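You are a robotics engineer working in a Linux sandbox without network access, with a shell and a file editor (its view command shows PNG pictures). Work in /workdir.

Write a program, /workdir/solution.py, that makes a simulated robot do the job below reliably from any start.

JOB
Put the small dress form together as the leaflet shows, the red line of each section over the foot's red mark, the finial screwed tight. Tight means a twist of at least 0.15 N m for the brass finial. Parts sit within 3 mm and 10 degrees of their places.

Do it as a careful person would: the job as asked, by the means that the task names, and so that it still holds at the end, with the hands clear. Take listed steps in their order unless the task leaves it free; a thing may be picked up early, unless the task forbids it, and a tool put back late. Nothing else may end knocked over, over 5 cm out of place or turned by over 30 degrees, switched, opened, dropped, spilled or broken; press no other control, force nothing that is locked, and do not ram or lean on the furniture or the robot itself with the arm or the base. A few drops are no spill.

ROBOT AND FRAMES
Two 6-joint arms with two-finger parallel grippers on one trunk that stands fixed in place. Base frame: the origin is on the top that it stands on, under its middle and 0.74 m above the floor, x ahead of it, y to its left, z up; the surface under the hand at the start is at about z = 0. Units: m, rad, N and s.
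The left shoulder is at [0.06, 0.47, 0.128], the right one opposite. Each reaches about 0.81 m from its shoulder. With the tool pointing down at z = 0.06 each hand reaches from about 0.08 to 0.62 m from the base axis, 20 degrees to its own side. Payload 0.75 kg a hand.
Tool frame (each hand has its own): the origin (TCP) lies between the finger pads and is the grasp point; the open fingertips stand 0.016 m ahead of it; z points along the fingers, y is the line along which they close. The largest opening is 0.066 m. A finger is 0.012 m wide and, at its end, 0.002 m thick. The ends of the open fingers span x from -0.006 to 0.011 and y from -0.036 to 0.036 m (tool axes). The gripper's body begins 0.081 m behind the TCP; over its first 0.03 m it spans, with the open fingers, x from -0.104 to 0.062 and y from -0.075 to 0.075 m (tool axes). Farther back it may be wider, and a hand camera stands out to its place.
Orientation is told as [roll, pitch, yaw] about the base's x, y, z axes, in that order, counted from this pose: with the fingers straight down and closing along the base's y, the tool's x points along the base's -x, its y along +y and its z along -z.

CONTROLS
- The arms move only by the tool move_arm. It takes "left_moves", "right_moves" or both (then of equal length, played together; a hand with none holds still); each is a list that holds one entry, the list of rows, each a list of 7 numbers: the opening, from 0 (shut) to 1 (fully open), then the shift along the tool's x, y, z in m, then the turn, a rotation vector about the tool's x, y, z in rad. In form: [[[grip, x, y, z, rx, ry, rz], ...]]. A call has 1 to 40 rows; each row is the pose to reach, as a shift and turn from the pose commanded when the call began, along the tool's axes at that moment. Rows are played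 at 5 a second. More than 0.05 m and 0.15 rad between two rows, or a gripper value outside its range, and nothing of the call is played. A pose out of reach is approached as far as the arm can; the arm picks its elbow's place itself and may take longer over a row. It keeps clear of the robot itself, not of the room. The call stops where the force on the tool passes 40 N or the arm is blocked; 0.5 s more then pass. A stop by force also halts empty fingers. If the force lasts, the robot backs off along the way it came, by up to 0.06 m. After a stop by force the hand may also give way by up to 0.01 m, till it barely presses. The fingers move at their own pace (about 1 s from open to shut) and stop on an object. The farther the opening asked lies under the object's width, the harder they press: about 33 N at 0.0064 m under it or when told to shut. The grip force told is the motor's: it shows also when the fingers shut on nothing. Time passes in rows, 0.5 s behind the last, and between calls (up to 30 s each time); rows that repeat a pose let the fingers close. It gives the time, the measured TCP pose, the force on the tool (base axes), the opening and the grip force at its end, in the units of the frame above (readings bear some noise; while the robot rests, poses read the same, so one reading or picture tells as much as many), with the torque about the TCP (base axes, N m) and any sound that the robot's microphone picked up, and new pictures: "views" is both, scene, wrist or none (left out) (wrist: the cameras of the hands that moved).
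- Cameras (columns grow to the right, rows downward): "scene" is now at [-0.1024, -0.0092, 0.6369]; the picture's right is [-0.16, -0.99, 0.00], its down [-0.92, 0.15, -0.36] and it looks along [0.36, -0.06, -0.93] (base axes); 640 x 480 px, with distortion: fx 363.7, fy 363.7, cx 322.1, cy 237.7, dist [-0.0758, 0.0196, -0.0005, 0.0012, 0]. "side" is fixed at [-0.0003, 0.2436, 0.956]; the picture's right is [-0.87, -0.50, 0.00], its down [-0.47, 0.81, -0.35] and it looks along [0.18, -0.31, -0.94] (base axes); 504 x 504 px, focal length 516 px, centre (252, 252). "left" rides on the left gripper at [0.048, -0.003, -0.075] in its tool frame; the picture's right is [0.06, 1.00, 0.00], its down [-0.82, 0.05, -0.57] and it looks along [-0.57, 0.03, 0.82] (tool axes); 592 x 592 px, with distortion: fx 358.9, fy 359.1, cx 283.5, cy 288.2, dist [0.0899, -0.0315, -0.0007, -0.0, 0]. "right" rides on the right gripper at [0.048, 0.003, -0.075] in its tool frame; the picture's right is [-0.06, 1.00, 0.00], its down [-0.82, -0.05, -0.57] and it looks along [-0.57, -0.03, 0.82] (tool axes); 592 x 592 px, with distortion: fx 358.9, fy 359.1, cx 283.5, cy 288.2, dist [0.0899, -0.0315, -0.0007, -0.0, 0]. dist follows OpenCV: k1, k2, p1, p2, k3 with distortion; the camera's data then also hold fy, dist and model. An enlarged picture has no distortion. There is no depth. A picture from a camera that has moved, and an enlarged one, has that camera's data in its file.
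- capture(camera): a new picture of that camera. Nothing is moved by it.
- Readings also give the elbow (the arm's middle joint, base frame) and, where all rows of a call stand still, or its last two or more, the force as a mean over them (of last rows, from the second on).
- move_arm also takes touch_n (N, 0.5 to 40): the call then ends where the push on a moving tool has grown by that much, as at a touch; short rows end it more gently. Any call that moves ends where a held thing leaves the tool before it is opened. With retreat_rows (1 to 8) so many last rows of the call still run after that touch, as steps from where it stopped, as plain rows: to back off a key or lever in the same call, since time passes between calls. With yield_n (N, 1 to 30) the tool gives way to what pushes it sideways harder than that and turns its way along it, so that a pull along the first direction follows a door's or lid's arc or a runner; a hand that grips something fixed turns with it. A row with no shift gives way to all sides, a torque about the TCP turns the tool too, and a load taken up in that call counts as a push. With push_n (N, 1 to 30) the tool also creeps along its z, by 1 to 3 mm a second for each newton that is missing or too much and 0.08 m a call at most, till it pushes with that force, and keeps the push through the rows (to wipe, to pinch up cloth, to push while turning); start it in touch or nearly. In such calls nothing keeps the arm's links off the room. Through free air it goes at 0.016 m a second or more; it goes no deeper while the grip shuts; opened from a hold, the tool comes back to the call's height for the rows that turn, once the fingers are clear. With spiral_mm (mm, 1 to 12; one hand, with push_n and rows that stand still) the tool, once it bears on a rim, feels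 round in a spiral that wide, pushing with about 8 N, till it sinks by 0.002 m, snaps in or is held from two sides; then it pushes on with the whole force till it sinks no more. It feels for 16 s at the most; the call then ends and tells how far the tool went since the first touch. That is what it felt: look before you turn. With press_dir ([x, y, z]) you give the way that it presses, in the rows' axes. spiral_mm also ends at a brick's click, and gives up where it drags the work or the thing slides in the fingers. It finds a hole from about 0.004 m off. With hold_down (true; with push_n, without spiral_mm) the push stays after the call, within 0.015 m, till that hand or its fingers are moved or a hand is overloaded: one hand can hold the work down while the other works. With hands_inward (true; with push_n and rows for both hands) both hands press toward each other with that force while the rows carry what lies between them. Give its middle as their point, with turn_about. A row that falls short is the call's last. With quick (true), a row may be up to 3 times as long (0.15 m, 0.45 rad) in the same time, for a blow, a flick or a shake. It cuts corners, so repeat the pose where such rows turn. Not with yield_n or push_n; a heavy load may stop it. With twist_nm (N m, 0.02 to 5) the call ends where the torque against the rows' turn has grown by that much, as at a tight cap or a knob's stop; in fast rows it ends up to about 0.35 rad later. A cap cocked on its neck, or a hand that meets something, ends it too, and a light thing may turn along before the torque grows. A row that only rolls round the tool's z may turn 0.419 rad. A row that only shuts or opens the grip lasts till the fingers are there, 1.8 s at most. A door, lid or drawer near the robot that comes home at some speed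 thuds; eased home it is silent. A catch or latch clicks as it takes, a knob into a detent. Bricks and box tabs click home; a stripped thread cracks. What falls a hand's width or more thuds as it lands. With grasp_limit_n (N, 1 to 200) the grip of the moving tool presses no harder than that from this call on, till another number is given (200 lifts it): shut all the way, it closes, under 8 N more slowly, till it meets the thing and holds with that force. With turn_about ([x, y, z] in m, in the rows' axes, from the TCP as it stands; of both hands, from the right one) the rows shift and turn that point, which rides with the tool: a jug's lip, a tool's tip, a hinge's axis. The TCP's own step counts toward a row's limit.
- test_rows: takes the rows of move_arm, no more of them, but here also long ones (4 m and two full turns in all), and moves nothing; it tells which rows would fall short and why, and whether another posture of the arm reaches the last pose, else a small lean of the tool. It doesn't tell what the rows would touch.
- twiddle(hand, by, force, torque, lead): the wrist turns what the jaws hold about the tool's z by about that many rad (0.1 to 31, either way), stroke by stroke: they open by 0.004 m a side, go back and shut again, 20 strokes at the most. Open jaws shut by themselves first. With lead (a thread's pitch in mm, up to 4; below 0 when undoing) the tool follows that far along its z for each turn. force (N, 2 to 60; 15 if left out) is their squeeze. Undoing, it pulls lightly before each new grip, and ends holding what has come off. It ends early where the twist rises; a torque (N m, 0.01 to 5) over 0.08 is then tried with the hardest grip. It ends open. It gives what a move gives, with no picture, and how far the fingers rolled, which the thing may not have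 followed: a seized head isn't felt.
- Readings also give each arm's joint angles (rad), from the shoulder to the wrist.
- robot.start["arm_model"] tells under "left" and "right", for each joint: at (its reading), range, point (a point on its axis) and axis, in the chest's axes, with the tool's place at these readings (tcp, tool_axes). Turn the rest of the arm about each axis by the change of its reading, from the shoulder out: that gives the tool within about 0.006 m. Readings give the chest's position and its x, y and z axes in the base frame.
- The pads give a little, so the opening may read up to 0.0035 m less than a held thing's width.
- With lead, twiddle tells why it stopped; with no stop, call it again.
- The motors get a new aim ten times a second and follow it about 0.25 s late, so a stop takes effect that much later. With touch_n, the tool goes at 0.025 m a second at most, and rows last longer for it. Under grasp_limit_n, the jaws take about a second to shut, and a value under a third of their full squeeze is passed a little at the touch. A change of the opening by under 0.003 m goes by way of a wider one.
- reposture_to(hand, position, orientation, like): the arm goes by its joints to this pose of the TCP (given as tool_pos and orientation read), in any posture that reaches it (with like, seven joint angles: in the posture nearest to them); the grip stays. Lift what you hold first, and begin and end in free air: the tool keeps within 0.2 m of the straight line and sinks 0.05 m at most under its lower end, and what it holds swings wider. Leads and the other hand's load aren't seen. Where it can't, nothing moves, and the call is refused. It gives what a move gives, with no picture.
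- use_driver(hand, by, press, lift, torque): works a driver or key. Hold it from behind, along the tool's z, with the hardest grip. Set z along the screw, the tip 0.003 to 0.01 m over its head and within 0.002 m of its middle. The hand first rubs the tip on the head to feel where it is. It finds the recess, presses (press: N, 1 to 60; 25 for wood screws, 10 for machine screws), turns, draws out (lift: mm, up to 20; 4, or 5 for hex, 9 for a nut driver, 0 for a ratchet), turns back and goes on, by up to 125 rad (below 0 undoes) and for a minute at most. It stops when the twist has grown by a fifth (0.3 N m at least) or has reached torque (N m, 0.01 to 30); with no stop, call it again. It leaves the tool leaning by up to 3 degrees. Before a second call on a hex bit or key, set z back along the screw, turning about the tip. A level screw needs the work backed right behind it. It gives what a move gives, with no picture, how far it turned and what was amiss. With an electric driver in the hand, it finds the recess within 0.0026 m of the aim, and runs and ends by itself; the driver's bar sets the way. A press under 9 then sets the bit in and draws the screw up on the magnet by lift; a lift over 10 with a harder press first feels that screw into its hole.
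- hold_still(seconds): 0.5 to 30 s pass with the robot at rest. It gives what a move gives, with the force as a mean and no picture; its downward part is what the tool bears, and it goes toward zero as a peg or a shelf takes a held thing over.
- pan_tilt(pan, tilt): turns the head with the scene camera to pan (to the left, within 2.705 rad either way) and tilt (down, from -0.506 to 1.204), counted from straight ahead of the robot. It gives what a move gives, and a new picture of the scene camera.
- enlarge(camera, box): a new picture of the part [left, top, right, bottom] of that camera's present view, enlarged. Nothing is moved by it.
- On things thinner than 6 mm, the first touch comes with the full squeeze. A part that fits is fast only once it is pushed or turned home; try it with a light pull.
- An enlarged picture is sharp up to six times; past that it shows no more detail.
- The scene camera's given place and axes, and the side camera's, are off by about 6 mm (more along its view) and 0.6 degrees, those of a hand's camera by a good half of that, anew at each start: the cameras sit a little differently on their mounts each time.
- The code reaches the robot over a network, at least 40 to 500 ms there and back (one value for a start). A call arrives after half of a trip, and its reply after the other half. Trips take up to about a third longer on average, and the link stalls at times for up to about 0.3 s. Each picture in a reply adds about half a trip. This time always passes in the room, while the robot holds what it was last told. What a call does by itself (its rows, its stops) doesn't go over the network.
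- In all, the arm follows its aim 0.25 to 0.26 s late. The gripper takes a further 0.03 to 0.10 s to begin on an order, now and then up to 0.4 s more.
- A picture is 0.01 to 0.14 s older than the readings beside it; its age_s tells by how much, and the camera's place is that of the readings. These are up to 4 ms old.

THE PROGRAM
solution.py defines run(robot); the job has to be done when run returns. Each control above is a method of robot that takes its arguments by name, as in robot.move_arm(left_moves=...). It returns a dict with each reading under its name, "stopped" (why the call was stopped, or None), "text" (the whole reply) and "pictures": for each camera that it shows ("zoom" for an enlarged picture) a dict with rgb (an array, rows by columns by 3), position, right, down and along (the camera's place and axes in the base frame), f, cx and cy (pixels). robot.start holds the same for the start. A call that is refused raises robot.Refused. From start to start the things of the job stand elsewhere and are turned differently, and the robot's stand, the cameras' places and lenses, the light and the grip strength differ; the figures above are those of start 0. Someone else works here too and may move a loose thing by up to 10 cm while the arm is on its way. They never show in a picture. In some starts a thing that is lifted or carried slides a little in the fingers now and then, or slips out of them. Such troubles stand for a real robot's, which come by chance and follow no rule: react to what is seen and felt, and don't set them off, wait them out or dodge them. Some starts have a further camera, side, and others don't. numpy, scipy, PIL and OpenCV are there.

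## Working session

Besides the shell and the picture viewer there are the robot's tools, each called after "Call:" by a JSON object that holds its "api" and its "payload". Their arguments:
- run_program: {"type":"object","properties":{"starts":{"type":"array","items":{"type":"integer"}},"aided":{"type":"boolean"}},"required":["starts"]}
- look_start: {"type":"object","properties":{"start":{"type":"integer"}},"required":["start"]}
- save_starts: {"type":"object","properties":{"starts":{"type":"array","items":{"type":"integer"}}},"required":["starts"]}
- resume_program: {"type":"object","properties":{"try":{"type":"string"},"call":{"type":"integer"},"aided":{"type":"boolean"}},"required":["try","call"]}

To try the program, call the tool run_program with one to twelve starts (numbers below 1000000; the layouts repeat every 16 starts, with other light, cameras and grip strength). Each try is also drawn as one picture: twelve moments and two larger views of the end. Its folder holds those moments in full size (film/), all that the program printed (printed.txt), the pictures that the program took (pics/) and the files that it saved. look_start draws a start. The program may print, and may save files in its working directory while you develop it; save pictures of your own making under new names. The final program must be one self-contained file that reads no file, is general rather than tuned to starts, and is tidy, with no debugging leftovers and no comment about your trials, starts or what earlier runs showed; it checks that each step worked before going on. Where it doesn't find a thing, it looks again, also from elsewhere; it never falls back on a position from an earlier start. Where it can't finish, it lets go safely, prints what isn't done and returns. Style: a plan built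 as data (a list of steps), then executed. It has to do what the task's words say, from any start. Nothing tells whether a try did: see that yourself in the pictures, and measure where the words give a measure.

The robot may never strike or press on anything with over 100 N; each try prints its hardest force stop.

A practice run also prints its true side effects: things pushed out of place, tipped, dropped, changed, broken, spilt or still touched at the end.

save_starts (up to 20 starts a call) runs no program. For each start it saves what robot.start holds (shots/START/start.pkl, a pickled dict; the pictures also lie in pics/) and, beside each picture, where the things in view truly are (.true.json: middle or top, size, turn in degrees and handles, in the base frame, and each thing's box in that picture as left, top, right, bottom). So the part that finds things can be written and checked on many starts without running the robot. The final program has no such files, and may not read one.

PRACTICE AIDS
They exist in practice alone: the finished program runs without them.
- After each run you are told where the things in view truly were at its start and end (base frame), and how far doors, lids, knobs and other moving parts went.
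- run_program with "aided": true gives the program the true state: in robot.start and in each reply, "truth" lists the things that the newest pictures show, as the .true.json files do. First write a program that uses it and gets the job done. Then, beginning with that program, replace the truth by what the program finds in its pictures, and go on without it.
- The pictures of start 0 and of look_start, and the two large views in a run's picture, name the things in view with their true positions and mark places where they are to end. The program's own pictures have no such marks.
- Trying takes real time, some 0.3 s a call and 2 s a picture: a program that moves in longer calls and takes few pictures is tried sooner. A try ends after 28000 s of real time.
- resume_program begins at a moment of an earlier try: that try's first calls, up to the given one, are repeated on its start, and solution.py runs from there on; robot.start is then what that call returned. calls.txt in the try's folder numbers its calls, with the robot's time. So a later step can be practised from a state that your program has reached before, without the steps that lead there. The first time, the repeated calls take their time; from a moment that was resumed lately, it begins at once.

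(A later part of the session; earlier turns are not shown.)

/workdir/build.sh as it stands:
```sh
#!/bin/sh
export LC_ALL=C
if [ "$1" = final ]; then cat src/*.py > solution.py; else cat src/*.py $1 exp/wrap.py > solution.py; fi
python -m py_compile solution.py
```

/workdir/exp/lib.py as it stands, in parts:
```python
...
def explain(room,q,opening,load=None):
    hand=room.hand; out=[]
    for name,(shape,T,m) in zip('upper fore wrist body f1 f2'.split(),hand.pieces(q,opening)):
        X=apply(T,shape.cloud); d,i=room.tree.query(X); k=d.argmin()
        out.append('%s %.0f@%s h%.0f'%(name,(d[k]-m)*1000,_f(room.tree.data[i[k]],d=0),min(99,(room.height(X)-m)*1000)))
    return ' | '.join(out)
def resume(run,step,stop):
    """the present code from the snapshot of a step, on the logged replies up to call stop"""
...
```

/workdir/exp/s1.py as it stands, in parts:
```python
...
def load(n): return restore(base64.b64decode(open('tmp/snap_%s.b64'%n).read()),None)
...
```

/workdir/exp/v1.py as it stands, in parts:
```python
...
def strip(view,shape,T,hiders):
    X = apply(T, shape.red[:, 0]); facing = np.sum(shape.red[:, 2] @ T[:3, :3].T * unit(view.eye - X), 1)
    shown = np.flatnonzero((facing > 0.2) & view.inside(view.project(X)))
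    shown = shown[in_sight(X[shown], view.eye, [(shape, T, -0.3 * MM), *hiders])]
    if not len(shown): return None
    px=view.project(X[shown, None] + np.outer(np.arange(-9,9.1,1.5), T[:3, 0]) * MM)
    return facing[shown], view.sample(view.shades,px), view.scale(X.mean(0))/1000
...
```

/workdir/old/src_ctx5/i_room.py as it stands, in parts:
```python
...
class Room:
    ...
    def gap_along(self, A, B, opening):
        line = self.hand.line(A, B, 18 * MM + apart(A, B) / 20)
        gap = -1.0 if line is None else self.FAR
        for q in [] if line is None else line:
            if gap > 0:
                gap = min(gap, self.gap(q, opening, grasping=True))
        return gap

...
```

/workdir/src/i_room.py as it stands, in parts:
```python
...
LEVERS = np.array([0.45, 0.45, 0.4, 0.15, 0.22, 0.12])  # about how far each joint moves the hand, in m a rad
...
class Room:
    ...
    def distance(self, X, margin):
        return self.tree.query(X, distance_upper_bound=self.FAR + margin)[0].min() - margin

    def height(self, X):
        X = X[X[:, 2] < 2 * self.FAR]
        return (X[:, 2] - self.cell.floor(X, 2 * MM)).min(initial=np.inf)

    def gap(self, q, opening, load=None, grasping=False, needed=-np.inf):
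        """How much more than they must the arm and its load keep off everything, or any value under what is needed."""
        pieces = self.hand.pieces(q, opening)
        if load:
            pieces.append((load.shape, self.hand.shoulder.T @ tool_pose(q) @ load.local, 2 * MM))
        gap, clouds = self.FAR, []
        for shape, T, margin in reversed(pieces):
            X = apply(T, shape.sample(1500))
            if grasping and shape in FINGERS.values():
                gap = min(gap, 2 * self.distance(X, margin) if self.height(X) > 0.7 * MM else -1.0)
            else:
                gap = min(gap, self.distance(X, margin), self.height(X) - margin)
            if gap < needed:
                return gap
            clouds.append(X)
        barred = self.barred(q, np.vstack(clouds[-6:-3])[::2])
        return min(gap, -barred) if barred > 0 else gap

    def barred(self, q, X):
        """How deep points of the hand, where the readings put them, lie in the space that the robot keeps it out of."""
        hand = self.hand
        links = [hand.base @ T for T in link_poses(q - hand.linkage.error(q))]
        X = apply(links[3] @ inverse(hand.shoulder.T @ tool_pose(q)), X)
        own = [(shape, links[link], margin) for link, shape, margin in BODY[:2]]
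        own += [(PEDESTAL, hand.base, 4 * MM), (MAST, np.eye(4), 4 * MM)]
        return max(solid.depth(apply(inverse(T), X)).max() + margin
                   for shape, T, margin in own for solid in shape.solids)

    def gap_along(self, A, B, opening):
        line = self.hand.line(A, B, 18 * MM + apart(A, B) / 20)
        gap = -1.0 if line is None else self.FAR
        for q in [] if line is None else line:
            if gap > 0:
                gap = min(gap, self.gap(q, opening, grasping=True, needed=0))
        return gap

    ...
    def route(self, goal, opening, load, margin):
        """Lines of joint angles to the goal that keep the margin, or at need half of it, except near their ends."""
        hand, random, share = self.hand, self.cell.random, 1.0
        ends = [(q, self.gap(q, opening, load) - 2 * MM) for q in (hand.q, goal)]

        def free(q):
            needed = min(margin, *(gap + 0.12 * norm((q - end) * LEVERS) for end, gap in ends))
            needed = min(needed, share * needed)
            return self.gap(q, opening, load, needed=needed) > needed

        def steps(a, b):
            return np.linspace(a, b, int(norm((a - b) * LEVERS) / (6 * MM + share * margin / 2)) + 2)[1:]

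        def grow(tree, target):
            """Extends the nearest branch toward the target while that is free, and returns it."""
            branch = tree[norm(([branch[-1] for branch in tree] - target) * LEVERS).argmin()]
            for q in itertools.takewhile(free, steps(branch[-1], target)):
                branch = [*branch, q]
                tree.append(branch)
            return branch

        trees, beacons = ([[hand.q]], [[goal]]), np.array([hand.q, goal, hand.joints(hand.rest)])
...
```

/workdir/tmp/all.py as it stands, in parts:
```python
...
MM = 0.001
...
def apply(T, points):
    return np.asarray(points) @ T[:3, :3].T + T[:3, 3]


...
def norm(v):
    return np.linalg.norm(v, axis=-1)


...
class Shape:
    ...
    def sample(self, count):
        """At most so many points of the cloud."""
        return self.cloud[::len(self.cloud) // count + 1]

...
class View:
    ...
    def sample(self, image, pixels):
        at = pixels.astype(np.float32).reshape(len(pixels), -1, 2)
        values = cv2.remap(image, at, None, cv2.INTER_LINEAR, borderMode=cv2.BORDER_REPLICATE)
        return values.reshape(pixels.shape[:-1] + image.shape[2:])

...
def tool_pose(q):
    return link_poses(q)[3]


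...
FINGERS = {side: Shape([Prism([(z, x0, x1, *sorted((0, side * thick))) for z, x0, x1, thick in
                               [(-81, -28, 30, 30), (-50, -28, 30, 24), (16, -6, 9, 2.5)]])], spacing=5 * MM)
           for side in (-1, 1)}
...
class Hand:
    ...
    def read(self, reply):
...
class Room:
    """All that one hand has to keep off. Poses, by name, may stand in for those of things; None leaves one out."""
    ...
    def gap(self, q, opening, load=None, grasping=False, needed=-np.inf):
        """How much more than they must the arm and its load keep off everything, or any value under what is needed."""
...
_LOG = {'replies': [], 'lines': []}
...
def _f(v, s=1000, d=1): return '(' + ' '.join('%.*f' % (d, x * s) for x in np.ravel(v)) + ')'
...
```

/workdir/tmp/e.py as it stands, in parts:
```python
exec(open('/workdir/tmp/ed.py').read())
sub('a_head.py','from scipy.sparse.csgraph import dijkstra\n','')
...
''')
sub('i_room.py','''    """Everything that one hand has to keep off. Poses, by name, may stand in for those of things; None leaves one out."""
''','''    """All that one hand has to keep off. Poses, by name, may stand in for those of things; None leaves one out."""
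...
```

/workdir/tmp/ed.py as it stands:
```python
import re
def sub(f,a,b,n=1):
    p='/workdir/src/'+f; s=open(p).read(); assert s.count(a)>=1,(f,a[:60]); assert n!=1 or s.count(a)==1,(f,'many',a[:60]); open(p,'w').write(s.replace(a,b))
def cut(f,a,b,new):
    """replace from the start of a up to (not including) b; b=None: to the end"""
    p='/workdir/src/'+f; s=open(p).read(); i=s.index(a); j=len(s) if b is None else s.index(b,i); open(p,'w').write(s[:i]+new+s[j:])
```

View /workdir/tmp/a.png

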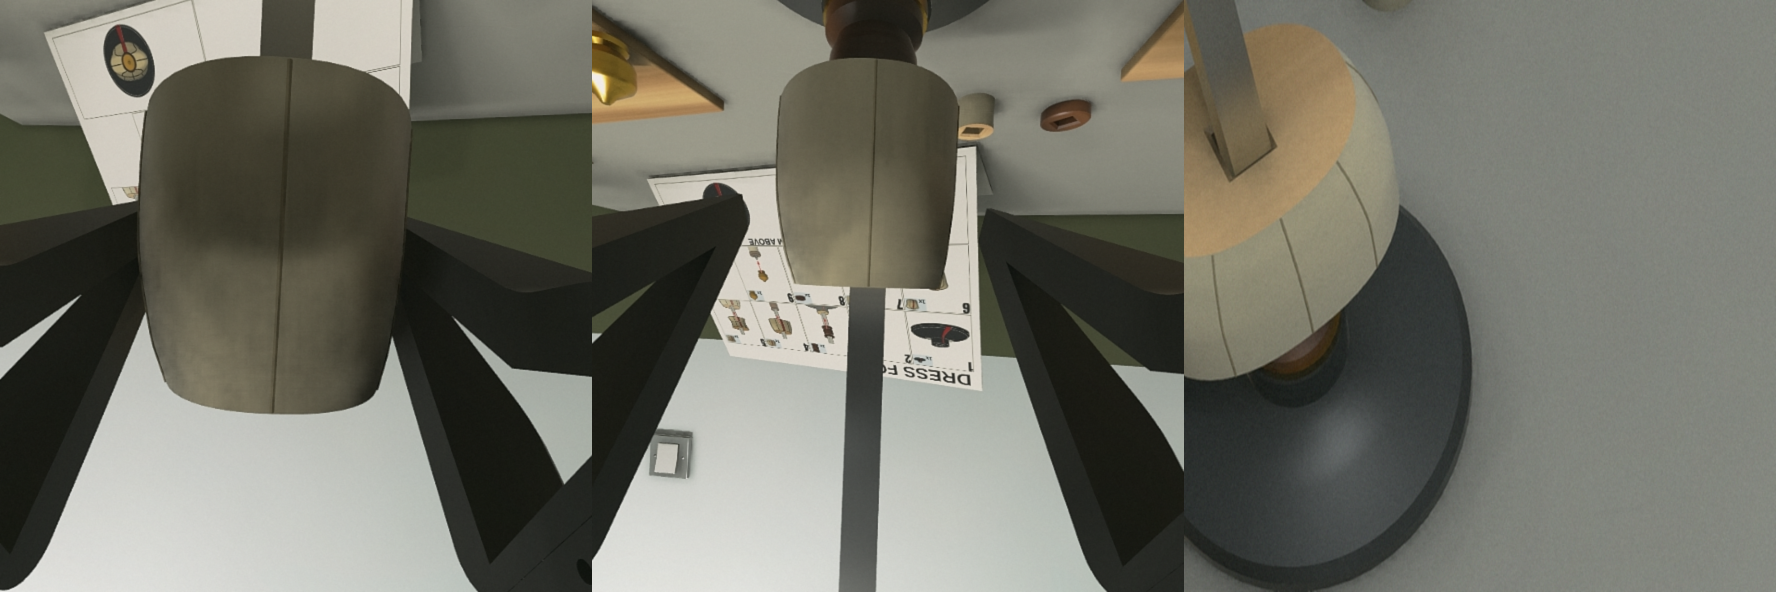

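```bash
cd /workdir; export LC_ALL=C OMP_NUM_THREADS=1; cat > tmp/t4.py <<'E'
exec(open('exp/lib.py').read())
orig=Room.route
def rt(self,goal,opening,load,margin):
    lines=orig(self,goal,opening,load,margin)
    if len(_LOG['replies'])==156:
        print('margin',margin,'opening',opening,len(lines))
        for line in lines:
            for q in np.linspace(line[0],line[-1],60)[:24]:
                T=self.hand.shoulder.T@tool_pose(q)
                print(_f(T[:3,3],d=0),'%.1f'%(self.gap(q,opening)*1000),explain(self,q,opening)[-95:])
            print()
    return lines
Room.route=rt
b=resume('034_start102',6,158)
E
python tmp/t4.py
```

```text
Trying to slide on the hip section: the hip isn't where it was.
margin 0.01717963746235821 opening 0.066 2
(140 54 124) -7.6  -8@(-27 29 236) h99 | body 26@(-11 29 173) h99 | f1 7@(149 27 110) h99 | f2 7@(163 75 120) h99
(142 56 126) -7.0  -7@(-27 29 236) h99 | body 29@(-11 29 173) h99 | f1 5@(149 27 110) h99 | f2 9@(163 74 123) h99
(144 58 128) -6.3 -6@(-29 29 242) h99 | body 31@(-11 29 173) h99 | f1 2@(148 28 112) h99 | f2 12@(166 74 125) h99
(146 60 130) -5.0 5@(-37 29 254) h99 | body 34@(-11 29 173) h99 | f1 -1@(148 28 112) h99 | f2 15@(166 74 123) h99
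(148 63 132) -5.0 5@(-37 29 254) h99 | body 36@(-11 29 173) h99 | f1 -1@(151 28 117) h99 | f2 17@(168 73 129) h99
(150 65 135) -4.0 4@(-37 29 254) h99 | body 38@(-13 29 179) h99 | f1 -1@(147 30 117) h99 | f2 20@(168 73 128) h99
(151 67 137) -3.7 4@(-31 29 254) h99 | body 41@(-13 29 179) h99 | f1 -2@(145 36 129) h99 | f2 23@(169 73 130) h99
(153 70 139) -2.9 3@(-31 29 254) h99 | body 43@(-13 29 179) h99 | f1 -1@(157 32 130) h99 | f2 26@(171 72 131) h99
(155 72 141) -2.1 2@(-33 29 259) h99 | body 43@(167 42 268) h99 | f1 -1@(158 39 130) h99 | f2 29@(171 72 131) h99
(157 75 143) -1.4 1@(-33 29 259) h99 | body 42@(167 42 268) h99 | f1 -1@(142 38 127) h99 | f2 32@(171 72 131) h99
(159 77 145) -1.2 1@(-33 29 259) h99 | body 42@(171 46 282) h99 | f1 -1@(155 40 130) h99 | f2 36@(171 72 131) h99
(160 79 147) -1.6 2@(-33 29 259) h99 | body 41@(171 46 282) h99 | f1 -2@(168 45 142) h99 | f2 39@(171 72 131) h99
(162 82 149) -1.5 4@(-33 29 259) h99 | body 41@(171 46 282) h99 | f1 -1@(147 49 130) h99 | f2 42@(171 72 131) h99
(164 84 151) -1.4 6@(-33 29 259) h99 | body 40@(171 46 282) h99 | f1 -1@(169 51 130) h99 | f2 46@(171 72 131) h99
(165 87 153) -1.6 8@(-33 29 259) h99 | body 39@(171 46 282) h99 | f1 -2@(164 55 130) h99 | f2 49@(171 72 131) h99
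(167 89 155) -1.4 0@(-34 29 265) h99 | body 39@(171 46 282) h99 | f1 -1@(170 54 140) h99 | f2 53@(171 72 131) h99
(169 92 157) -1.1 2@(-34 29 265) h99 | body 38@(171 46 282) h99 | f1 -1@(172 54 152) h99 | f2 56@(176 72 130) h99
(170 94 159) -1.2 3@(-31 29 254) h99 | body 38@(171 46 282) h99 | f1 -1@(170 54 154) h99 | f2 60@(176 72 130) h99
(172 97 161) -0.8 5@(-31 29 254) h99 | body 37@(171 46 282) h99 | f1 -1@(170 54 162) h99 | f2 63@(176 72 130) h99
(173 99 164) 0.1 16@(-33 29 259) h99 | body 37@(171 46 282) h99 | f1 0@(170 54 164) h99 | f2 67@(169 54 211) h99
(175 102 166) 0.7 18@(-33 29 259) h99 | body 36@(171 46 282) h99 | f1 1@(170 54 167) h99 | f2 68@(169 54 216) h99
(176 105 168) 2.2 20@(-33 29 259) h99 | body 35@(171 46 282) h99 | f1 2@(170 54 169) h99 | f2 70@(169 54 221) h99
(178 107 170) 3.6 21@(-33 29 259) h99 | body 35@(171 46 282) h99 | f1 4@(170 54 172) h99 | f2 71@(169 54 224) h99
(179 110 172) 4.9 23@(-33 29 259) h99 | body 34@(171 46 282) h99 | f1 5@(169 54 177) h99 | f2 73@(169 54 229) h99

(214 211 238) 35.3 @(169 54 268) h99 | body 35@(173 50 282) h99 | f1 69@(169 54 231) h99 | f2 131@(169 54 268) h99
(219 215 237) 37.4 @(169 54 268) h99 | body 37@(173 50 282) h99 | f1 71@(169 54 231) h99 | f2 134@(169 54 268) h99
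(224 220 237) 38.0 @(169 54 268) h99 | body 40@(173 50 282) h99 | f1 74@(169 54 231) h99 | f2 137@(169 54 268) h99
(229 225 236) 38.0 @(169 54 268) h99 | body 43@(175 49 282) h99 | f1 78@(169 54 231) h99 | f2 141@(169 54 268) h99
(234 230 235) 38.0 @(169 54 268) h99 | body 46@(175 49 282) h99 | f1 82@(169 54 231) h99 | f2 146@(169 54 268) h99
(239 235 235) 38.0 @(173 50 282) h99 | body 51@(175 49 282) h99 | f1 87@(172 54 231) h99 | f2 151@(169 54 268) h99
(243 240 234) 38.0 @(173 50 282) h99 | body 57@(175 49 282) h99 | f1 92@(176 53 231) h99 | f2 156@(174 53 268) h99
(247 246 233) 38.0 @(173 50 282) h99 | body 64@(175 49 282) h99 | f1 98@(181 52 234) h99 | f2 161@(181 52 268) h99
(251 251 233) 38.0 (173 50 282) h99 | body 71@(175 49 282) h99 | f1 103@(181 52 234) h99 | f2 167@(181 52 268) h99
(255 256 232) 38.0 (173 50 282) h99 | body 79@(175 49 282) h99 | f1 109@(181 52 234) h99 | f2 173@(181 52 268) h99
(259 261 232) 38.0 (173 50 282) h99 | body 87@(175 49 282) h99 | f1 115@(181 52 234) h99 | f2 179@(181 52 268) h99
(262 266 231) 38.0 (173 50 282) h99 | body 95@(175 49 282) h99 | f1 121@(181 52 234) h99 | f2 185@(181 52 268) h99
(266 271 231) 38.0 173 50 282) h99 | body 103@(181 52 236) h99 | f1 127@(181 52 236) h99 | f2 192@(181 52 268) h99
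(269 276 230) 38.0 173 50 282) h99 | body 108@(181 52 236) h99 | f1 133@(181 52 236) h99 | f2 199@(181 52 268) h99
(272 281 230) 38.0 173 50 282) h99 | body 114@(181 52 239) h99 | f1 140@(181 52 236) h99 | f2 206@(181 52 268) h99
(275 286 230) 38.0 173 50 282) h99 | body 120@(181 52 239) h99 | f1 146@(181 52 239) h99 | f2 212@(181 52 268) h99
(278 291 229) 38.0 173 50 282) h99 | body 126@(181 52 241) h99 | f1 152@(181 52 239) h99 | f2 213@(151 402 90) h99
(280 296 229) 38.0 173 50 282) h99 | body 132@(181 52 244) h99 | f1 158@(181 52 239) h99 | f2 212@(296 404 40) h99
(283 301 229) 38.0 175 49 282) h99 | body 138@(181 52 244) h99 | f1 164@(181 52 239) h99 | f2 210@(296 404 40) h99
(285 306 229) 38.0 175 49 282) h99 | body 144@(181 52 246) h99 | f1 170@(181 52 241) h99 | f2 208@(296 404 40) h99
(288 310 229) 38.0 175 49 282) h99 | body 150@(181 52 246) h99 | f1 176@(181 52 241) h99 | f2 206@(296 404 40) h99
(290 315 229) 38.0 175 49 282) h99 | body 156@(181 52 246) h99 | f1 181@(296 404 40) h99 | f2 204@(296 404 40) h99
(292 320 229) 38.0 175 49 282) h99 | body 161@(181 52 249) h99 | f1 179@(296 404 40) h99 | f2 202@(296 404 40) h99
(294 325 229) 38.0 175 49 282) h99 | body 166@(181 52 251) h99 | f1 177@(296 404 40) h99 | f2 201@(296 404 40) h99
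```

```bash
cd /workdir; cat src/f_find.py; grep -n "\.gap(\|needed" src/*.py | grep -v i_room; cat src/k_holds.py
```

```text
# ---------------------------------------------------------------- finding things

HALF_TURN = pose(about_z(np.pi))


def red_vote(view, shape, T, hiders):
    """Millimetres of the red line that show where they should, less half those that a sharp picture lacks."""
    X = apply(T, shape.red[:, 0])
    facing = np.sum(shape.red[:, 2] @ T[:3, :3].T * unit(view.eye - X), 1)
    shown = np.flatnonzero((facing > 0.2) & view.inside(view.project(X)))
    shown = shown[in_sight(X[shown], view.eye, [(shape, T, -0.3 * MM), *hiders])]
    if not len(shown):
        return 0.0
    across = X[shown, None] + np.outer([-9, -3, -1.5, 0, 1.5, 3, 9], T[:3, 0]) * MM
    shades = view.sample(view.shades, view.project(across))
    redness = shades[..., 1] - np.maximum(shades[..., 2] - 0.12, 0)
    red = np.clip((redness[:, 1:-1].max(1) - redness[:, [0, -1]].max(1) - 0.2) / 0.2, 0, 1).sum()
    lacking = red < 3 and view.scale(T[:3, 3]) * MM > 0.75
    return red - lacking * np.sum(facing[shown] > 0.5) / 2


def mark_of(thing, tilt):
    """What gives the thing away at this tilt: a colour or the hole, its place on the thing and its radius."""
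    if thing.looks.mark == "canvas" and tilt in (0, 180):
        return "hole", UP * thing.shape.height * (tilt == 0), 6 * MM
    box = thing.shape.solids[1].box if thing.name == "pole" else thing.shape.box
    return thing.looks.mark, box.mean(0), np.sort(box[1] - box[0])[1] / 2


def seeds(view, mark, radius, height, hiders, count=5):
    """Places at this height where the mark gathers at about its size."""
    step = max(2 * MM, radius / 20)
    grid = np.stack(np.meshgrid(*(np.arange(a, b, step) for a, b in TABLE.T), [height]), -1)[:, :, 0]
    pixels = view.project(grid)

    def blur(values, size):
        return cv2.GaussianBlur(values.astype(np.float32), (0, 0), size / step)

    if mark == "hole":
        light, wood = blur(view.sample(view.shades, pixels)[..., 0], MM), blur(view.colour(pixels, "wood"), MM)
        ring = [np.round(level(a)[:2] * 11 * MM / step).astype(int) for a in np.arange(12) * np.pi / 6]
        light_around, wood_around = (np.array([np.roll(m, k, (0, 1)) for k in ring]) for m in (light, wood))
        gathered = (light_around.mean(0) - 0.5 * light_around.std(0) - blur(light, 3 * MM) - 0.15) * wood_around.mean(0)
    else:
        marked = view.colour(pixels, mark)
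        gathered = blur(marked, 0.55 * radius) - 2 * blur(marked, 2 * radius)
    peaks = (gathered == cv2.dilate(gathered, np.ones([int(2 * radius / step) | 1] * 2, np.uint8))) & (gathered > 0.03)
    places = grid[peaks][np.argsort(-gathered[peaks])]
    return places[in_sight(places + 0.03 * (places - view.eye), view.eye, hiders) | (radius > 0.05)][:count]


def rest_spreads(thing, T):
    """How far a thing that was just found may be from where it seems, as the arguments of scatter."""
    middle = pose(None, apply(T, thing.shape.middle))
    if thing.name in FLAT:
        return np.array([20, 20, 0.3]) * MM, np.array([0.1, 0.1, 20]) * DEG, middle
    return np.array([20, 20, 5]) * MM, np.array([4 if thing.name == "pole" else 10] * 2 + [30]) * DEG, middle


def pushed(thing):
    """The upset of a flat thing that someone has pushed over the table."""
    return np.array([35, 35, 0.1]) * MM, np.array([0.1, 0.1, 12]) * DEG, pose(None, thing.middle)


def patches(view, thing, T):
    """Pixels just inside the thing's outline, which should show its colours, and just outside, which shouldn't."""
    shape = thing.shape
    cloud = shape.solids[0].corners.reshape(-1, 3) if thing.name == "pole" else shape.sample(500)
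    hull = cv2.convexHull(view.project(apply(T, cloud)).astype(np.float32))[:, 0]
    loop = np.vstack([hull, hull[:1]])
    run = np.r_[0, np.cumsum(norm(np.diff(loop, axis=0)))]
    rim = np.stack([np.interp(np.arange(40) * run[-1] / 40, run, loop[:, k]) for k in (0, 1)], 1)
    outward = unit(np.roll(rim, -1, 0) - np.roll(rim, 1, 0))[:, ::-1] * [1, -1]
    aside = outward * view.scale(T[:3, 3]) * (3 * MM + 0.02 * np.ptp(shape.box, axis=0)[0])
    return [(rim - aside, thing.looks.colours, 0.5), (rim + aside, (thing.looks.mark,), -0.5)]


def likeness(view, thing, sighting, hiders):
    """How well edges, colours and the red line agree with the thing in that pose."""
    if sighting.count < 20:
        return 0.0
    within, without = (view.colour(patch[view.inside(patch) | ~view.inside(patch).any()], *names).mean()
                       for patch, names, _ in patches(view, thing, sighting.T))
    return (sighting.share * min(1, (within - without) / 0.6)
            + 0.06 * np.tanh(red_vote(view, thing.shape, sighting.T, hiders) / 15))


def laid_out(view, thing, R, spot, place, reach):
    """The score and the pose of the thing, turned so, where it fits best with its spot about at the place."""
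    T, score = pose(R, place - R @ spot), 0.0
    for _ in range(1 + (reach > 40 * MM)):
        trace = view.trace(thing.shape, T, spacing=4)
        if len(trace) > 20:
            T, score = view.slide(T, trace, reach, 2 * MM + reach / 25, patches(view, thing, T))
            T = pose(R, view.at_height(view.project(apply(T, spot)), place[2]) - R @ spot)
    return score, T


def refined(view, thing, T, hiders, slack):
    """Likeness and pose of the thing, fitted from T on. Slack is the covariance that the camera's error adds."""
    sighting = view.fit(thing.shape, T, T, scatter(T, *rest_spreads(thing, T)) + slack(T), hiders)
    tilt = angle_between(sighting.T[:3, 2], UP) / DEG
    off = min(abs(tilt - abs(resting)) for resting in thing.looks.tilts) * DEG
    return likeness(view, thing, sighting, hiders) - 0.04 * (tilt > 45) - 0.5 * off ** 2, sighting.T


def candidates(view, thing, hiders, slack):
    """Likeness and pose of the thing wherever it may be."""
    results = []
    for tilt in thing.looks.tilts:
        mark, spot, radius = mark_of(thing, tilt)
        tipped = about_x(tilt * DEG)
        height = spot @ tipped[2] - (thing.shape.cloud @ tipped[2]).min() + (0 if thing.name in FLAT else 5 * MM)
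        for place in seeds(view, mark, radius, height, hiders):
            tried = [laid_out(view, thing, about_z(yaw * DEG) @ tipped, spot, place, 4 * MM + 0.5 * radius)
                     for yaw in thing.looks.turns]
            results += [refined(view, thing, T, hiders, slack)
                        for score, T in sorted(tried, key=lambda t: -t[0])[:3] if score > 0.4]
    return results
src/m_work.py:52:            if strain(q) < 0.7 and room.gap(q, OPENING) > min(margin, 28 * MM):
src/m_work.py:183:        hand.open_to(OPENING if room.gap(hand.q, OPENING, grasping=True) > 5 * MM else hand.opening)
src/p_form.py:215:        """Takes the part in a hold that can fit it, putting it down between holds as needed. Returns the hand."""


# ---------------------------------------------------------------- choosing holds

@dataclass
class Grip:
    """How a thing may be held. A place is a height on its axis and how far ahead of the TCP that lies, in mm.

    Angles are the tool's to that axis, in degrees: the best and the flattest for fitting the thing, and all to try.
    """
    places: tuple
    spins: range
    best_angle: float
    flattest: float = 70
    angles: tuple = (0, 15, 30, 45, 56, 62, 75, 90, 110, 130, -15, -30, -45, -56)


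ANY_SPIN, ACROSS = range(0, 360, 15), range(0, 360, 180)
GRIPS = {
    "pole": Grip(((130, 3), (130, 11)), range(0, 360, 90), 66, 70, (56, 62, 68, 75, 90, 105, -50, -60, -75, -90)),
    "column": Grip(((19, 4), (19, 10)), ANY_SPIN, 58),
    "hip": Grip(((23, 2), (27, 5), (37, 5)), ACROSS, 58),
    "waist": Grip(((22, 2), (26, 5), (36, 5)), ACROSS, 56),
    "bust": Grip(((26, 2), (30, 5), (37, 5)), ACROSS, 50),
    "neck": Grip(((11, 4), (11, 10)), ANY_SPIN, 30),
    "plate": Grip(((5, 5), (5, 11), (5, 15)), ANY_SPIN, 15),
    "finial": Grip(((16.5, 2.5), (16.5, 7), (16.5, 11)), ANY_SPIN, 0, 1),
}


class Hold:
    """A hand and its tool's pose in the frame of a thing, with the costs of that for fitting and for carrying it."""

    def __init__(self, hand, grasp, width, cost=0.0, shakiness=0.0):
        self.hand, self.grasp, self.width, self.cost, self.shakiness = hand, grasp, width, cost, shakiness
        self.opening = min(OPENING, width + 18 * MM)

    def strain(self, T, rise):
        """The joints' cost of holding the thing at T and of rising with it."""
        tool = T @ self.grasp
        low = strain(self.hand.joints(tool))
        return low if low == np.inf else low + strain(self.hand.joints(shifted(tool, UP * rise)))

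    def risk(self, room, T, rise):
        """The cost of how close to other things that takes the hand, coming or going empty included."""
        tool = T @ self.grasp
        gap = room.gap_along(tool, shifted(tool, UP * rise), self.width)
        gap = min(gap, room.standoff(tool, self.opening)[0]) if gap > 0 else gap
        return 3 * np.exp(-gap / (4 * MM)) if gap > 0 else np.inf


def holds_of(thing, hands, grip):
    cloud, holds = thing.shape.cloud, []
    for spin, angle, (rank, (height, pad)) in itertools.product(grip.spins, grip.angles, enumerate(grip.places)):
        R = pointing(spin * DEG, angle * DEG)
        across = cloud[abs(cloud[:, 2] - height * MM) < 10 * MM] @ R[:, 1]
        grasp = pose(R, (UP * height - R[:, 2] * pad) * MM + R[:, 1] * (across.min() + across.max()) / 2)
        if abs(angle) < 65:
            grasp[2, 3] += max(0, 1.7 * MM - apply(grasp, FINGERS[1].cloud)[:, 2].min())
        holds += [Hold(hand, grasp, np.ptp(across), abs(angle - grip.best_angle) / 60 + 0.4 * rank, 0.8 * rank)
                  for hand in hands]
    return holds


def cheapest(options, further, count):
    """The few cheapest options (cost, ...) whose further cost, which is slow to reckon, is finite; the best first."""
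    chosen = []
    for cost, *option in sorted(options, key=lambda option: option[0]):
        if cost == np.inf or len(chosen) == count:
            break
        cost += further(*option)
        if cost < np.inf:
            chosen.append((cost, *option))
    return sorted(chosen, key=lambda option: option[0])


class Chooser:
    """Finds a hold that takes a thing to one of its goals, or first to a spot from where another hold can."""
    LIFT = 40 * MM

    def __init__(self, cell, thing, lift=LIFT, **poses):
        self.cell, self.thing, self.lift = cell, thing, lift
        self.rooms = {hand: Room(cell, hand, **{**poses, thing.name: None}) for hand in cell.hands}
        self.holds, self.risks = holds_of(thing, cell.hands, GRIPS[thing.name]), {}

    def risk(self, hold, T, rise):
        key = hold, T.tobytes()
        if key not in self.risks:
            self.risks[key] = hold.risk(self.rooms[hold.hand], T, rise)
        return self.risks[key]

    def taking(self, hold):
        """The cost of a hold where the thing lies. Those like one that failed cost more, and at last are given up."""
        failed = sum(hand is hold.hand and apart(grasp, hold.grasp) < 45 * MM for hand, grasp in self.thing.failed)
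        return hold.strain(self.thing.T, self.lift) + hold.shakiness + (1.5 * failed if failed < 3 else np.inf)

    def givings(self, goals, rise):
        return [(hold.cost + hold.strain(goal, rise), hold, goal) for hold in self.holds for goal in goals
                if hold.grasp[2, 2] < -np.cos(GRIPS[self.thing.name].flattest * DEG)]

    def cost_of_taking(self, T):
        """The cost of the best of a sample of holds, were the thing to lie at T."""
        holds = [hold for hold in self.holds if (T @ hold.grasp)[2, 2] < -np.cos(66 * DEG)]
        sample = np.random.default_rng(0).permutation(holds)[:120]
        options = cheapest([(hold.strain(T, self.lift) + hold.shakiness, hold) for hold in sample],
                           lambda hold: self.risk(hold, T, self.lift), 4)
        return options[0][0] if options else np.inf

    def direct(self, givings, rise):
        taking = {hold: self.taking(hold) for hold in {option[1] for option in givings if option[0] < np.inf}}
        options = [(cost + taking[hold], hold, goal) for cost, hold, goal in givings if hold in taking]

        def risk(hold, goal):
            first = self.risk(hold, self.thing.T, self.lift)
            return first if first == np.inf else first + self.risk(hold, goal, rise)

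        return cheapest(options, risk, 10)

    def from_above(self):
        """The best hold along the thing's axis for turning it where it is."""
        options = self.direct(self.givings([self.thing.T], 0), 0)
        if not options:
            raise Trouble(f"neither hand can come at the {self.thing.name} from above")
        return options[0][1]

    def spots(self):
        """The cost and the place of free and even spots."""
        cell, room = self.cell, self.rooms[self.cell.hands[0]]
        ring = np.array([level(a) for a in np.arange(12) * np.pi / 6]) * (self.thing.shape.box[1, 0] + 8 * MM)
        spots = []
        for x, y in itertools.product(np.arange(0.08, 0.4, 0.02), np.arange(-0.32, 0.33, 0.02)):
            z = cell.flat_under(ring + [x, y, 0])
            free = room.tree.query([x, y, 15 * MM])[0] - ring[0, 0]
            if z is not None and free > 15 * MM:
                away = norm(self.thing.middle[:2] - [x, y])
                spots.append((np.exp(-free / 0.04) + away / 0.6, np.array([x, y, z])))
        chosen = []
        for cost, spot in sorted(spots, key=lambda option: option[0]):
            if all(norm(spot - other) > 55 * MM for _, other in chosen):
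                chosen.append((cost, spot))
        return chosen

    def rest_poses(self, hold, tilt, spots):
        """The cost and the pose for the ways in which a hold can put the thing down at this tilt."""
        shape, poses = self.thing.shape, []
        for side in (0, np.pi)[:1 + (tilt != 0)]:
            R = about_x(tilt * DEG) @ about_z(side - heading(hold.grasp[:3, 1]))
            offset = R @ shape.middle * [1, 1, 0] + UP * (shape.cloud @ R[2]).min()
            if (R @ hold.grasp[:3, 2])[2] < -np.cos(66 * DEG):
                poses += [(cost, pose(about_z(yaw), spot) @ pose(R, -offset))
                          for cost, spot in spots for yaw in np.arange(12) * np.pi / 6]
        return [(cost + hold.strain(T, self.LIFT), T) for cost, T in poses]

    def by_way_of(self, tilt, seconds):
        """Holds and rest poses at this tilt from which one of the second holds, if any are given, can go on."""
        spots = self.spots()
        usable = [hold for hold in self.holds if self.rest_poses(hold, tilt, spots[:1])]
        firsts = [option for hand in self.cell.hands for option in cheapest(
            [(self.taking(hold) + abs(hold.grasp[2, 2] + 1) / 2, hold) for hold in usable if hold.hand is hand],
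            lambda hold: self.risk(hold, self.thing.T, self.lift), 12)[:3]]
        options = []
        for first_cost, hold in firsts:
            for cost, T in self.rest_poses(hold, tilt, spots):
                if cost < np.inf:
                    nexts = [(more + second.strain(T, self.LIFT), second) for more, second in seconds] or [(0, hold)]
                    options += [(first_cost + cost + more, hold, T, second)
                                for more, second in sorted(nexts, key=lambda option: option[0])[:2]]

        def risk(hold, T, second):
            last = self.risk(second, T, self.LIFT)
            return last if last == np.inf else last + self.risk(hold, T, self.LIFT)

        return cheapest(options, risk, 10)

    def choose(self, goals, rise, fair):
        """A hold, if there is one, and the pose to put the thing down in unless it can go to a goal at a fair cost."""
        givings = self.givings(goals, rise)
        direct = self.direct(givings, rise)
        if direct and direct[0][0] < fair:
            return direct[0][1], None
        seconds = [option[:2] for hand in self.cell.hands for option in cheapest(
            [option for option in givings if option[1].hand is hand],
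            lambda hold, goal: self.risk(hold, goal, rise), 8)[:4]]
        if not seconds:
            raise Trouble(f"neither hand can bring the {self.thing.name} to its place")
        tilts, leaning = self.thing.looks.tilts, angle_between(self.thing.T[:3, 2], UP) / DEG
        staged = self.by_way_of(tilts[0], seconds)
        if direct and (not staged or direct[0][0] < staged[0][0] + 1):
            return direct[0][1], None
        steep = [(0, hold) for hold in self.holds if hold.hand is min(seconds, key=lambda option: option[0])[1].hand
                 and hold.grasp[2, 2] < -0.99 and not hold.shakiness]
        if steep and not staged:
            staged = self.by_way_of(tilts[0], steep[::len(steep) // 6 + 1])
        for tilt in tilts[1:]:
            if not staged and 0 < tilt < leaning + 20 and not len(self.thing.shape.red):
                staged = self.by_way_of(tilt, [])
        return staged[0][1:3] if staged else (None, None)


class Tipping:
    """A fallen thing's quarter turn from T onto the face that lies ahead.

    One that fits between the fingers is pinched and rolled over. A longer one is scooped up by its overhanging end.
    """

    def __init__(self, cell, thing, T, ahead):
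        self.cell, self.T, self.X, self.middle = cell, T, apply(T, thing.shape.cloud), apply(T, thing.shape.middle)
        self.ahead = T[:3, :3] @ ahead
        self.way = unit(self.ahead * [1, 1, 0])
        self.hinge = np.cross(UP, self.way)
        self.below = np.cross(self.hinge, self.ahead)
        self.pinched = np.ptp(self.X @ self.ahead) < OPENING - 6 * MM
        edge = self.X[np.argmax(self.X @ (-self.way - UP))]
        self.edge = edge - self.hinge * ((edge - self.middle) @ self.hinge)

    def open_to_fingers(self):
        """Tells whether no board lies in the way of the finger that has to go under the thing."""
        lane = self.edge - np.outer(np.arange(-10, 50, 5) * MM, self.way)
        return self.pinched or self.cell.floor(lane, 12 * MM).max() < self.edge[2] - 5 * MM

    def tipped(self, angle):
        """The thing's pose when it has got so far from level."""
        pivot = self.X[np.argmax(self.X @ (self.way - UP))]
        M = pose(turn(self.hinge * (angle + np.arcsin(self.ahead[2]))), pivot) @ pose(None, -pivot)
        X = apply(M, self.X)
        return shifted(M, -UP * (X[:, 2] - self.cell.floor(X)).min()) @ self.T

    def tools(self, roll):
        """The tool's poses on the way."""
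        def tool(forward, tips):
            across = self.hinge * roll
            return pose(np.c_[across, np.cross(forward, across), forward], tips - forward * 16 * MM)

        def carried(T, angle):
            return self.tipped(angle * DEG) @ inverse(self.T) @ T

        along, low = (self.X - self.middle) @ self.ahead, (self.X - self.middle) @ self.below
        if self.pinched:
            grip = tool(self.below, self.middle + self.below * (low.min() + 24 * MM))
            return [grip] + [carried(grip, angle) for angle in (20, 40, 58)]
        slant = turn(self.hinge * 28 * DEG) @ self.way
        pad = np.cross(self.hinge, slant)
        edge = np.r_[self.edge[:2], max(self.edge[2] - 4.5 * MM, self.cell.floor(self.edge[None])[0] + MM)]
        tools = [tool(slant, edge + self.way * ahead * MM - pad * OPENING / 2) for ahead in (-6, 10)]
        for angle, depth, slack in ((15, 10, 0), (30, 10, 0), (48, 14, 0), (62, 42, 3), (75, 42, 5), (88, 42, 5)):
            reach = along.min() + depth * MM
            under = self.middle + self.ahead * reach + self.below * (low[along < reach].max() + slack * MM)
            forward = turn(self.hinge * (np.clip(angle, 28, 55) - angle) * DEG) @ self.ahead
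            tools.append(carried(tool(forward, under - np.cross(self.hinge, forward) * OPENING / 2), angle))
        return tools
```

```bash
cd /workdir; export LC_ALL=C OMP_NUM_THREADS=1; python - <<'E'
exec(open('/workdir/tmp/ed.py').read())
cut('i_room.py','    def gap(self, q, opening','    def barred(','''    def gaps(self, q, opening, load=None, grasping=False):
        """How much more than they must the load and each piece of the arm keep off everything."""
        pieces, clouds = self.hand.pieces(q, opening), []
        if load:
            pieces.append((load.shape, self.hand.shoulder.T @ tool_pose(q) @ load.local, 2 * MM))
        for shape, T, margin in reversed(pieces):
            X = apply(T, shape.sample(1500))
            clouds.append(X)
            if grasping and shape in FINGERS.values():
                yield min(self.FAR, 2 * self.distance(X, margin)) if self.height(X) > 0.7 * MM else -1.0
            else:
                yield min(self.FAR, self.distance(X, margin), self.height(X) - margin)
        barred = self.barred(q, np.vstack(clouds[-6:-3])[::2])
        yield -barred if barred > 0 else self.FAR

    def gap(self, q, opening, grasping=False):
        """The least of the empty arm's gaps, or the first that is lacking."""
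        least = self.FAR
        for gap in self.gaps(q, opening, grasping=grasping):
            least = min(least, gap)
            if least < 0:
                break
        return least

''')
sub('i_room.py','self.gap(q, opening, grasping=True, needed=0)','self.gap(q, opening, grasping=True)')
cut('i_room.py','        """Lines of joint angles to the goal','        def steps(a, b):','''        """Lines of joint angles to the goal that keep the margin, or at need half of it, except near their ends.

        There a piece of the arm may touch nothing just because another piece is close to something.
        """
        hand, random, share = self.hand, self.cell.random, 1.0
        ends = [(q, np.fromiter(self.gaps(q, opening, load), float) - 2 * MM) for q in (hand.q, goal)]
        ends = [(q, np.minimum(gaps, max(gaps.min(), 6 * MM))) for q, gaps in ends]

        def free(q):
            needed = np.min([gaps + 0.12 * norm((q - end) * LEVERS) for end, gaps in ends], 0).clip(max=margin)
            return all(gap > min(need, share * need) for gap, need in zip(self.gaps(q, opening, load), needed))

''')
E
./build.sh; python tmp/t4.py | awk 'NR<30'; cat > tmp/t2.py <<'E'
import re,glob,sys,numpy as np
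n=0
for d in sorted(glob.glob('runs/03[34]_*')):
    ls=list(open(d+'/notes.txt'))
    for i,l in enumerate(ls):
        if 'BRING_OVER' in l:
            j=next(k for k in range(i,len(ls)) if 'LINE_UP' in ls[k] or 'TROUBLE' in ls[k] or k==len(ls)-1)
            if 'LINE_UP' not in ls[j]: continue
            part=l.split()[3]; seen=[]
            for m in ls[j+1:]:
                if ' see ' not in m and 'front' not in m: break
                w=m.split()
                if w[1]=='see' and w[3]!=part: seen.append((w[2][0],w[3],w[4],w[5]))
            n+=1
            if not any(s[2]=='True' and float(s[3])>.55 for s in seen): print(d,ls[j].strip(),seen)
print(n)
E
python tmp/t2.py
```

```text
Trying to slide on the hip section: the hip isn't where it was.
margin 0.01717963746235821 opening 0.066 3
(140 54 124) -7.6  -8@(-27 29 236) h99 | body 26@(-11 29 173) h99 | f1 7@(149 27 110) h99 | f2 7@(163 75 120) h99
(139 54 124) -7.2  -7@(-27 29 236) h99 | body 26@(-11 29 173) h99 | f1 7@(151 27 115) h99 | f2 7@(163 75 120) h99
(139 54 124) -6.7  -7@(-27 29 236) h99 | body 26@(-11 29 173) h99 | f1 7@(148 28 112) h99 | f2 7@(161 74 120) h99
(139 55 124) -6.6  -7@(-29 29 242) h99 | body 26@(-11 29 173) h99 | f1 7@(148 28 112) h99 | f2 8@(161 74 120) h99
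(138 55 124) -6.8  -7@(-29 29 242) h99 | body 26@(-11 29 173) h99 | f1 7@(148 28 112) h99 | f2 8@(161 74 120) h99
(138 56 125) -7.0  -7@(-29 29 242) h99 | body 26@(-11 29 173) h99 | f1 6@(148 28 112) h99 | f2 9@(161 74 120) h99
(137 56 125) -7.1  -7@(-29 29 242) h99 | body 27@(-11 29 173) h99 | f1 6@(149 28 115) h99 | f2 9@(161 74 120) h99
(137 57 125) -7.2 -7@(-29 29 242) h99 | body 27@(-11 29 173) h99 | f1 6@(149 28 115) h99 | f2 10@(161 74 120) h99
(136 57 125) -7.1 -7@(-29 29 242) h99 | body 27@(-11 29 173) h99 | f1 6@(148 29 115) h99 | f2 10@(161 74 120) h99
(136 58 125) -7.0 -7@(-29 29 242) h99 | body 27@(-11 29 173) h99 | f1 6@(148 29 115) h99 | f2 11@(158 74 120) h99
(135 58 125) -6.8 -7@(-29 29 242) h99 | body 27@(-13 29 179) h99 | f1 6@(147 30 115) h99 | f2 11@(158 74 120) h99
(135 58 125) -6.6 -7@(-29 29 242) h99 | body 27@(-13 29 179) h99 | f1 6@(147 30 115) h99 | f2 12@(158 74 120) h99
(134 59 125) -6.6 -7@(-34 29 242) h99 | body 27@(-13 29 179) h99 | f1 5@(147 30 115) h99 | f2 12@(158 74 120) h99
(134 59 126) -6.6 -7@(-34 29 242) h99 | body 27@(-13 29 179) h99 | f1 5@(147 30 117) h99 | f2 13@(158 74 120) h99
(134 60 126) -6.6 -7@(-34 29 242) h99 | body 27@(-13 29 179) h99 | f1 5@(147 31 120) h99 | f2 13@(158 74 120) h99
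(133 60 126) -6.4 -6@(-34 29 242) h99 | body 27@(-13 29 179) h99 | f1 5@(147 31 120) h99 | f2 14@(158 74 120) h99
(133 61 126) -6.3 -6@(-34 29 242) h99 | body 27@(-13 29 179) h99 | f1 5@(147 31 120) h99 | f2 15@(158 74 120) h99
(132 61 126) -6.0 -6@(-34 29 242) h99 | body 27@(-13 29 179) h99 | f1 5@(147 31 120) h99 | f2 15@(158 74 120) h99
(132 61 126) -5.8 t -6@(-34 29 242) h99 | body 27@(-7 6 155) h99 | f1 5@(145 32 120) h99 | f2 16@(155 74 120) h99
(131 62 126) -5.5 t -5@(-34 29 242) h99 | body 26@(-7 6 155) h99 | f1 5@(145 32 120) h99 | f2 16@(155 74 120) h99
(131 62 126) -5.4 t -5@(-36 29 248) h99 | body 26@(-7 6 155) h99 | f1 5@(144 32 119) h99 | f2 17@(155 74 120) h99
(130 63 127) -5.6 t -6@(-36 29 248) h99 | body 25@(-7 6 155) h99 | f1 4@(144 32 119) h99 | f2 17@(155 74 120) h99
(130 63 127) -5.7 t -6@(-36 29 248) h99 | body 25@(-7 6 155) h99 | f1 4@(144 32 119) h99 | f2 18@(155 74 120) h99
(129 64 127) -5.8 t -6@(-36 29 248) h99 | body 25@(-7 6 155) h99 | f1 5@(144 32 119) h99 | f2 18@(155 74 120) h99

(112 80 131) -1.1 -1@(-30 29 248) h99 | body 11@(-8 17 161) h99 | f1 12@(134 47 116) h99 | f2 40@(150 72 122) h99
(112 82 130) -0.4 -0@(-30 29 248) h99 | body 12@(-8 17 161) h99 | f1 11@(134 50 116) h99 | f2 42@(150 73 120) h99
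runs/033_start97 53 LINE_UP right pole 533s []
runs/034_start102 207 LINE_UP left waist 1059s [('h', 'pole', 'None', '0.32')]
runs/034_start102 353 LINE_UP left waist 1599s [('h', 'pole', 'None', '0.15')]
runs/034_start110 51 LINE_UP right pole 399s []
194
```

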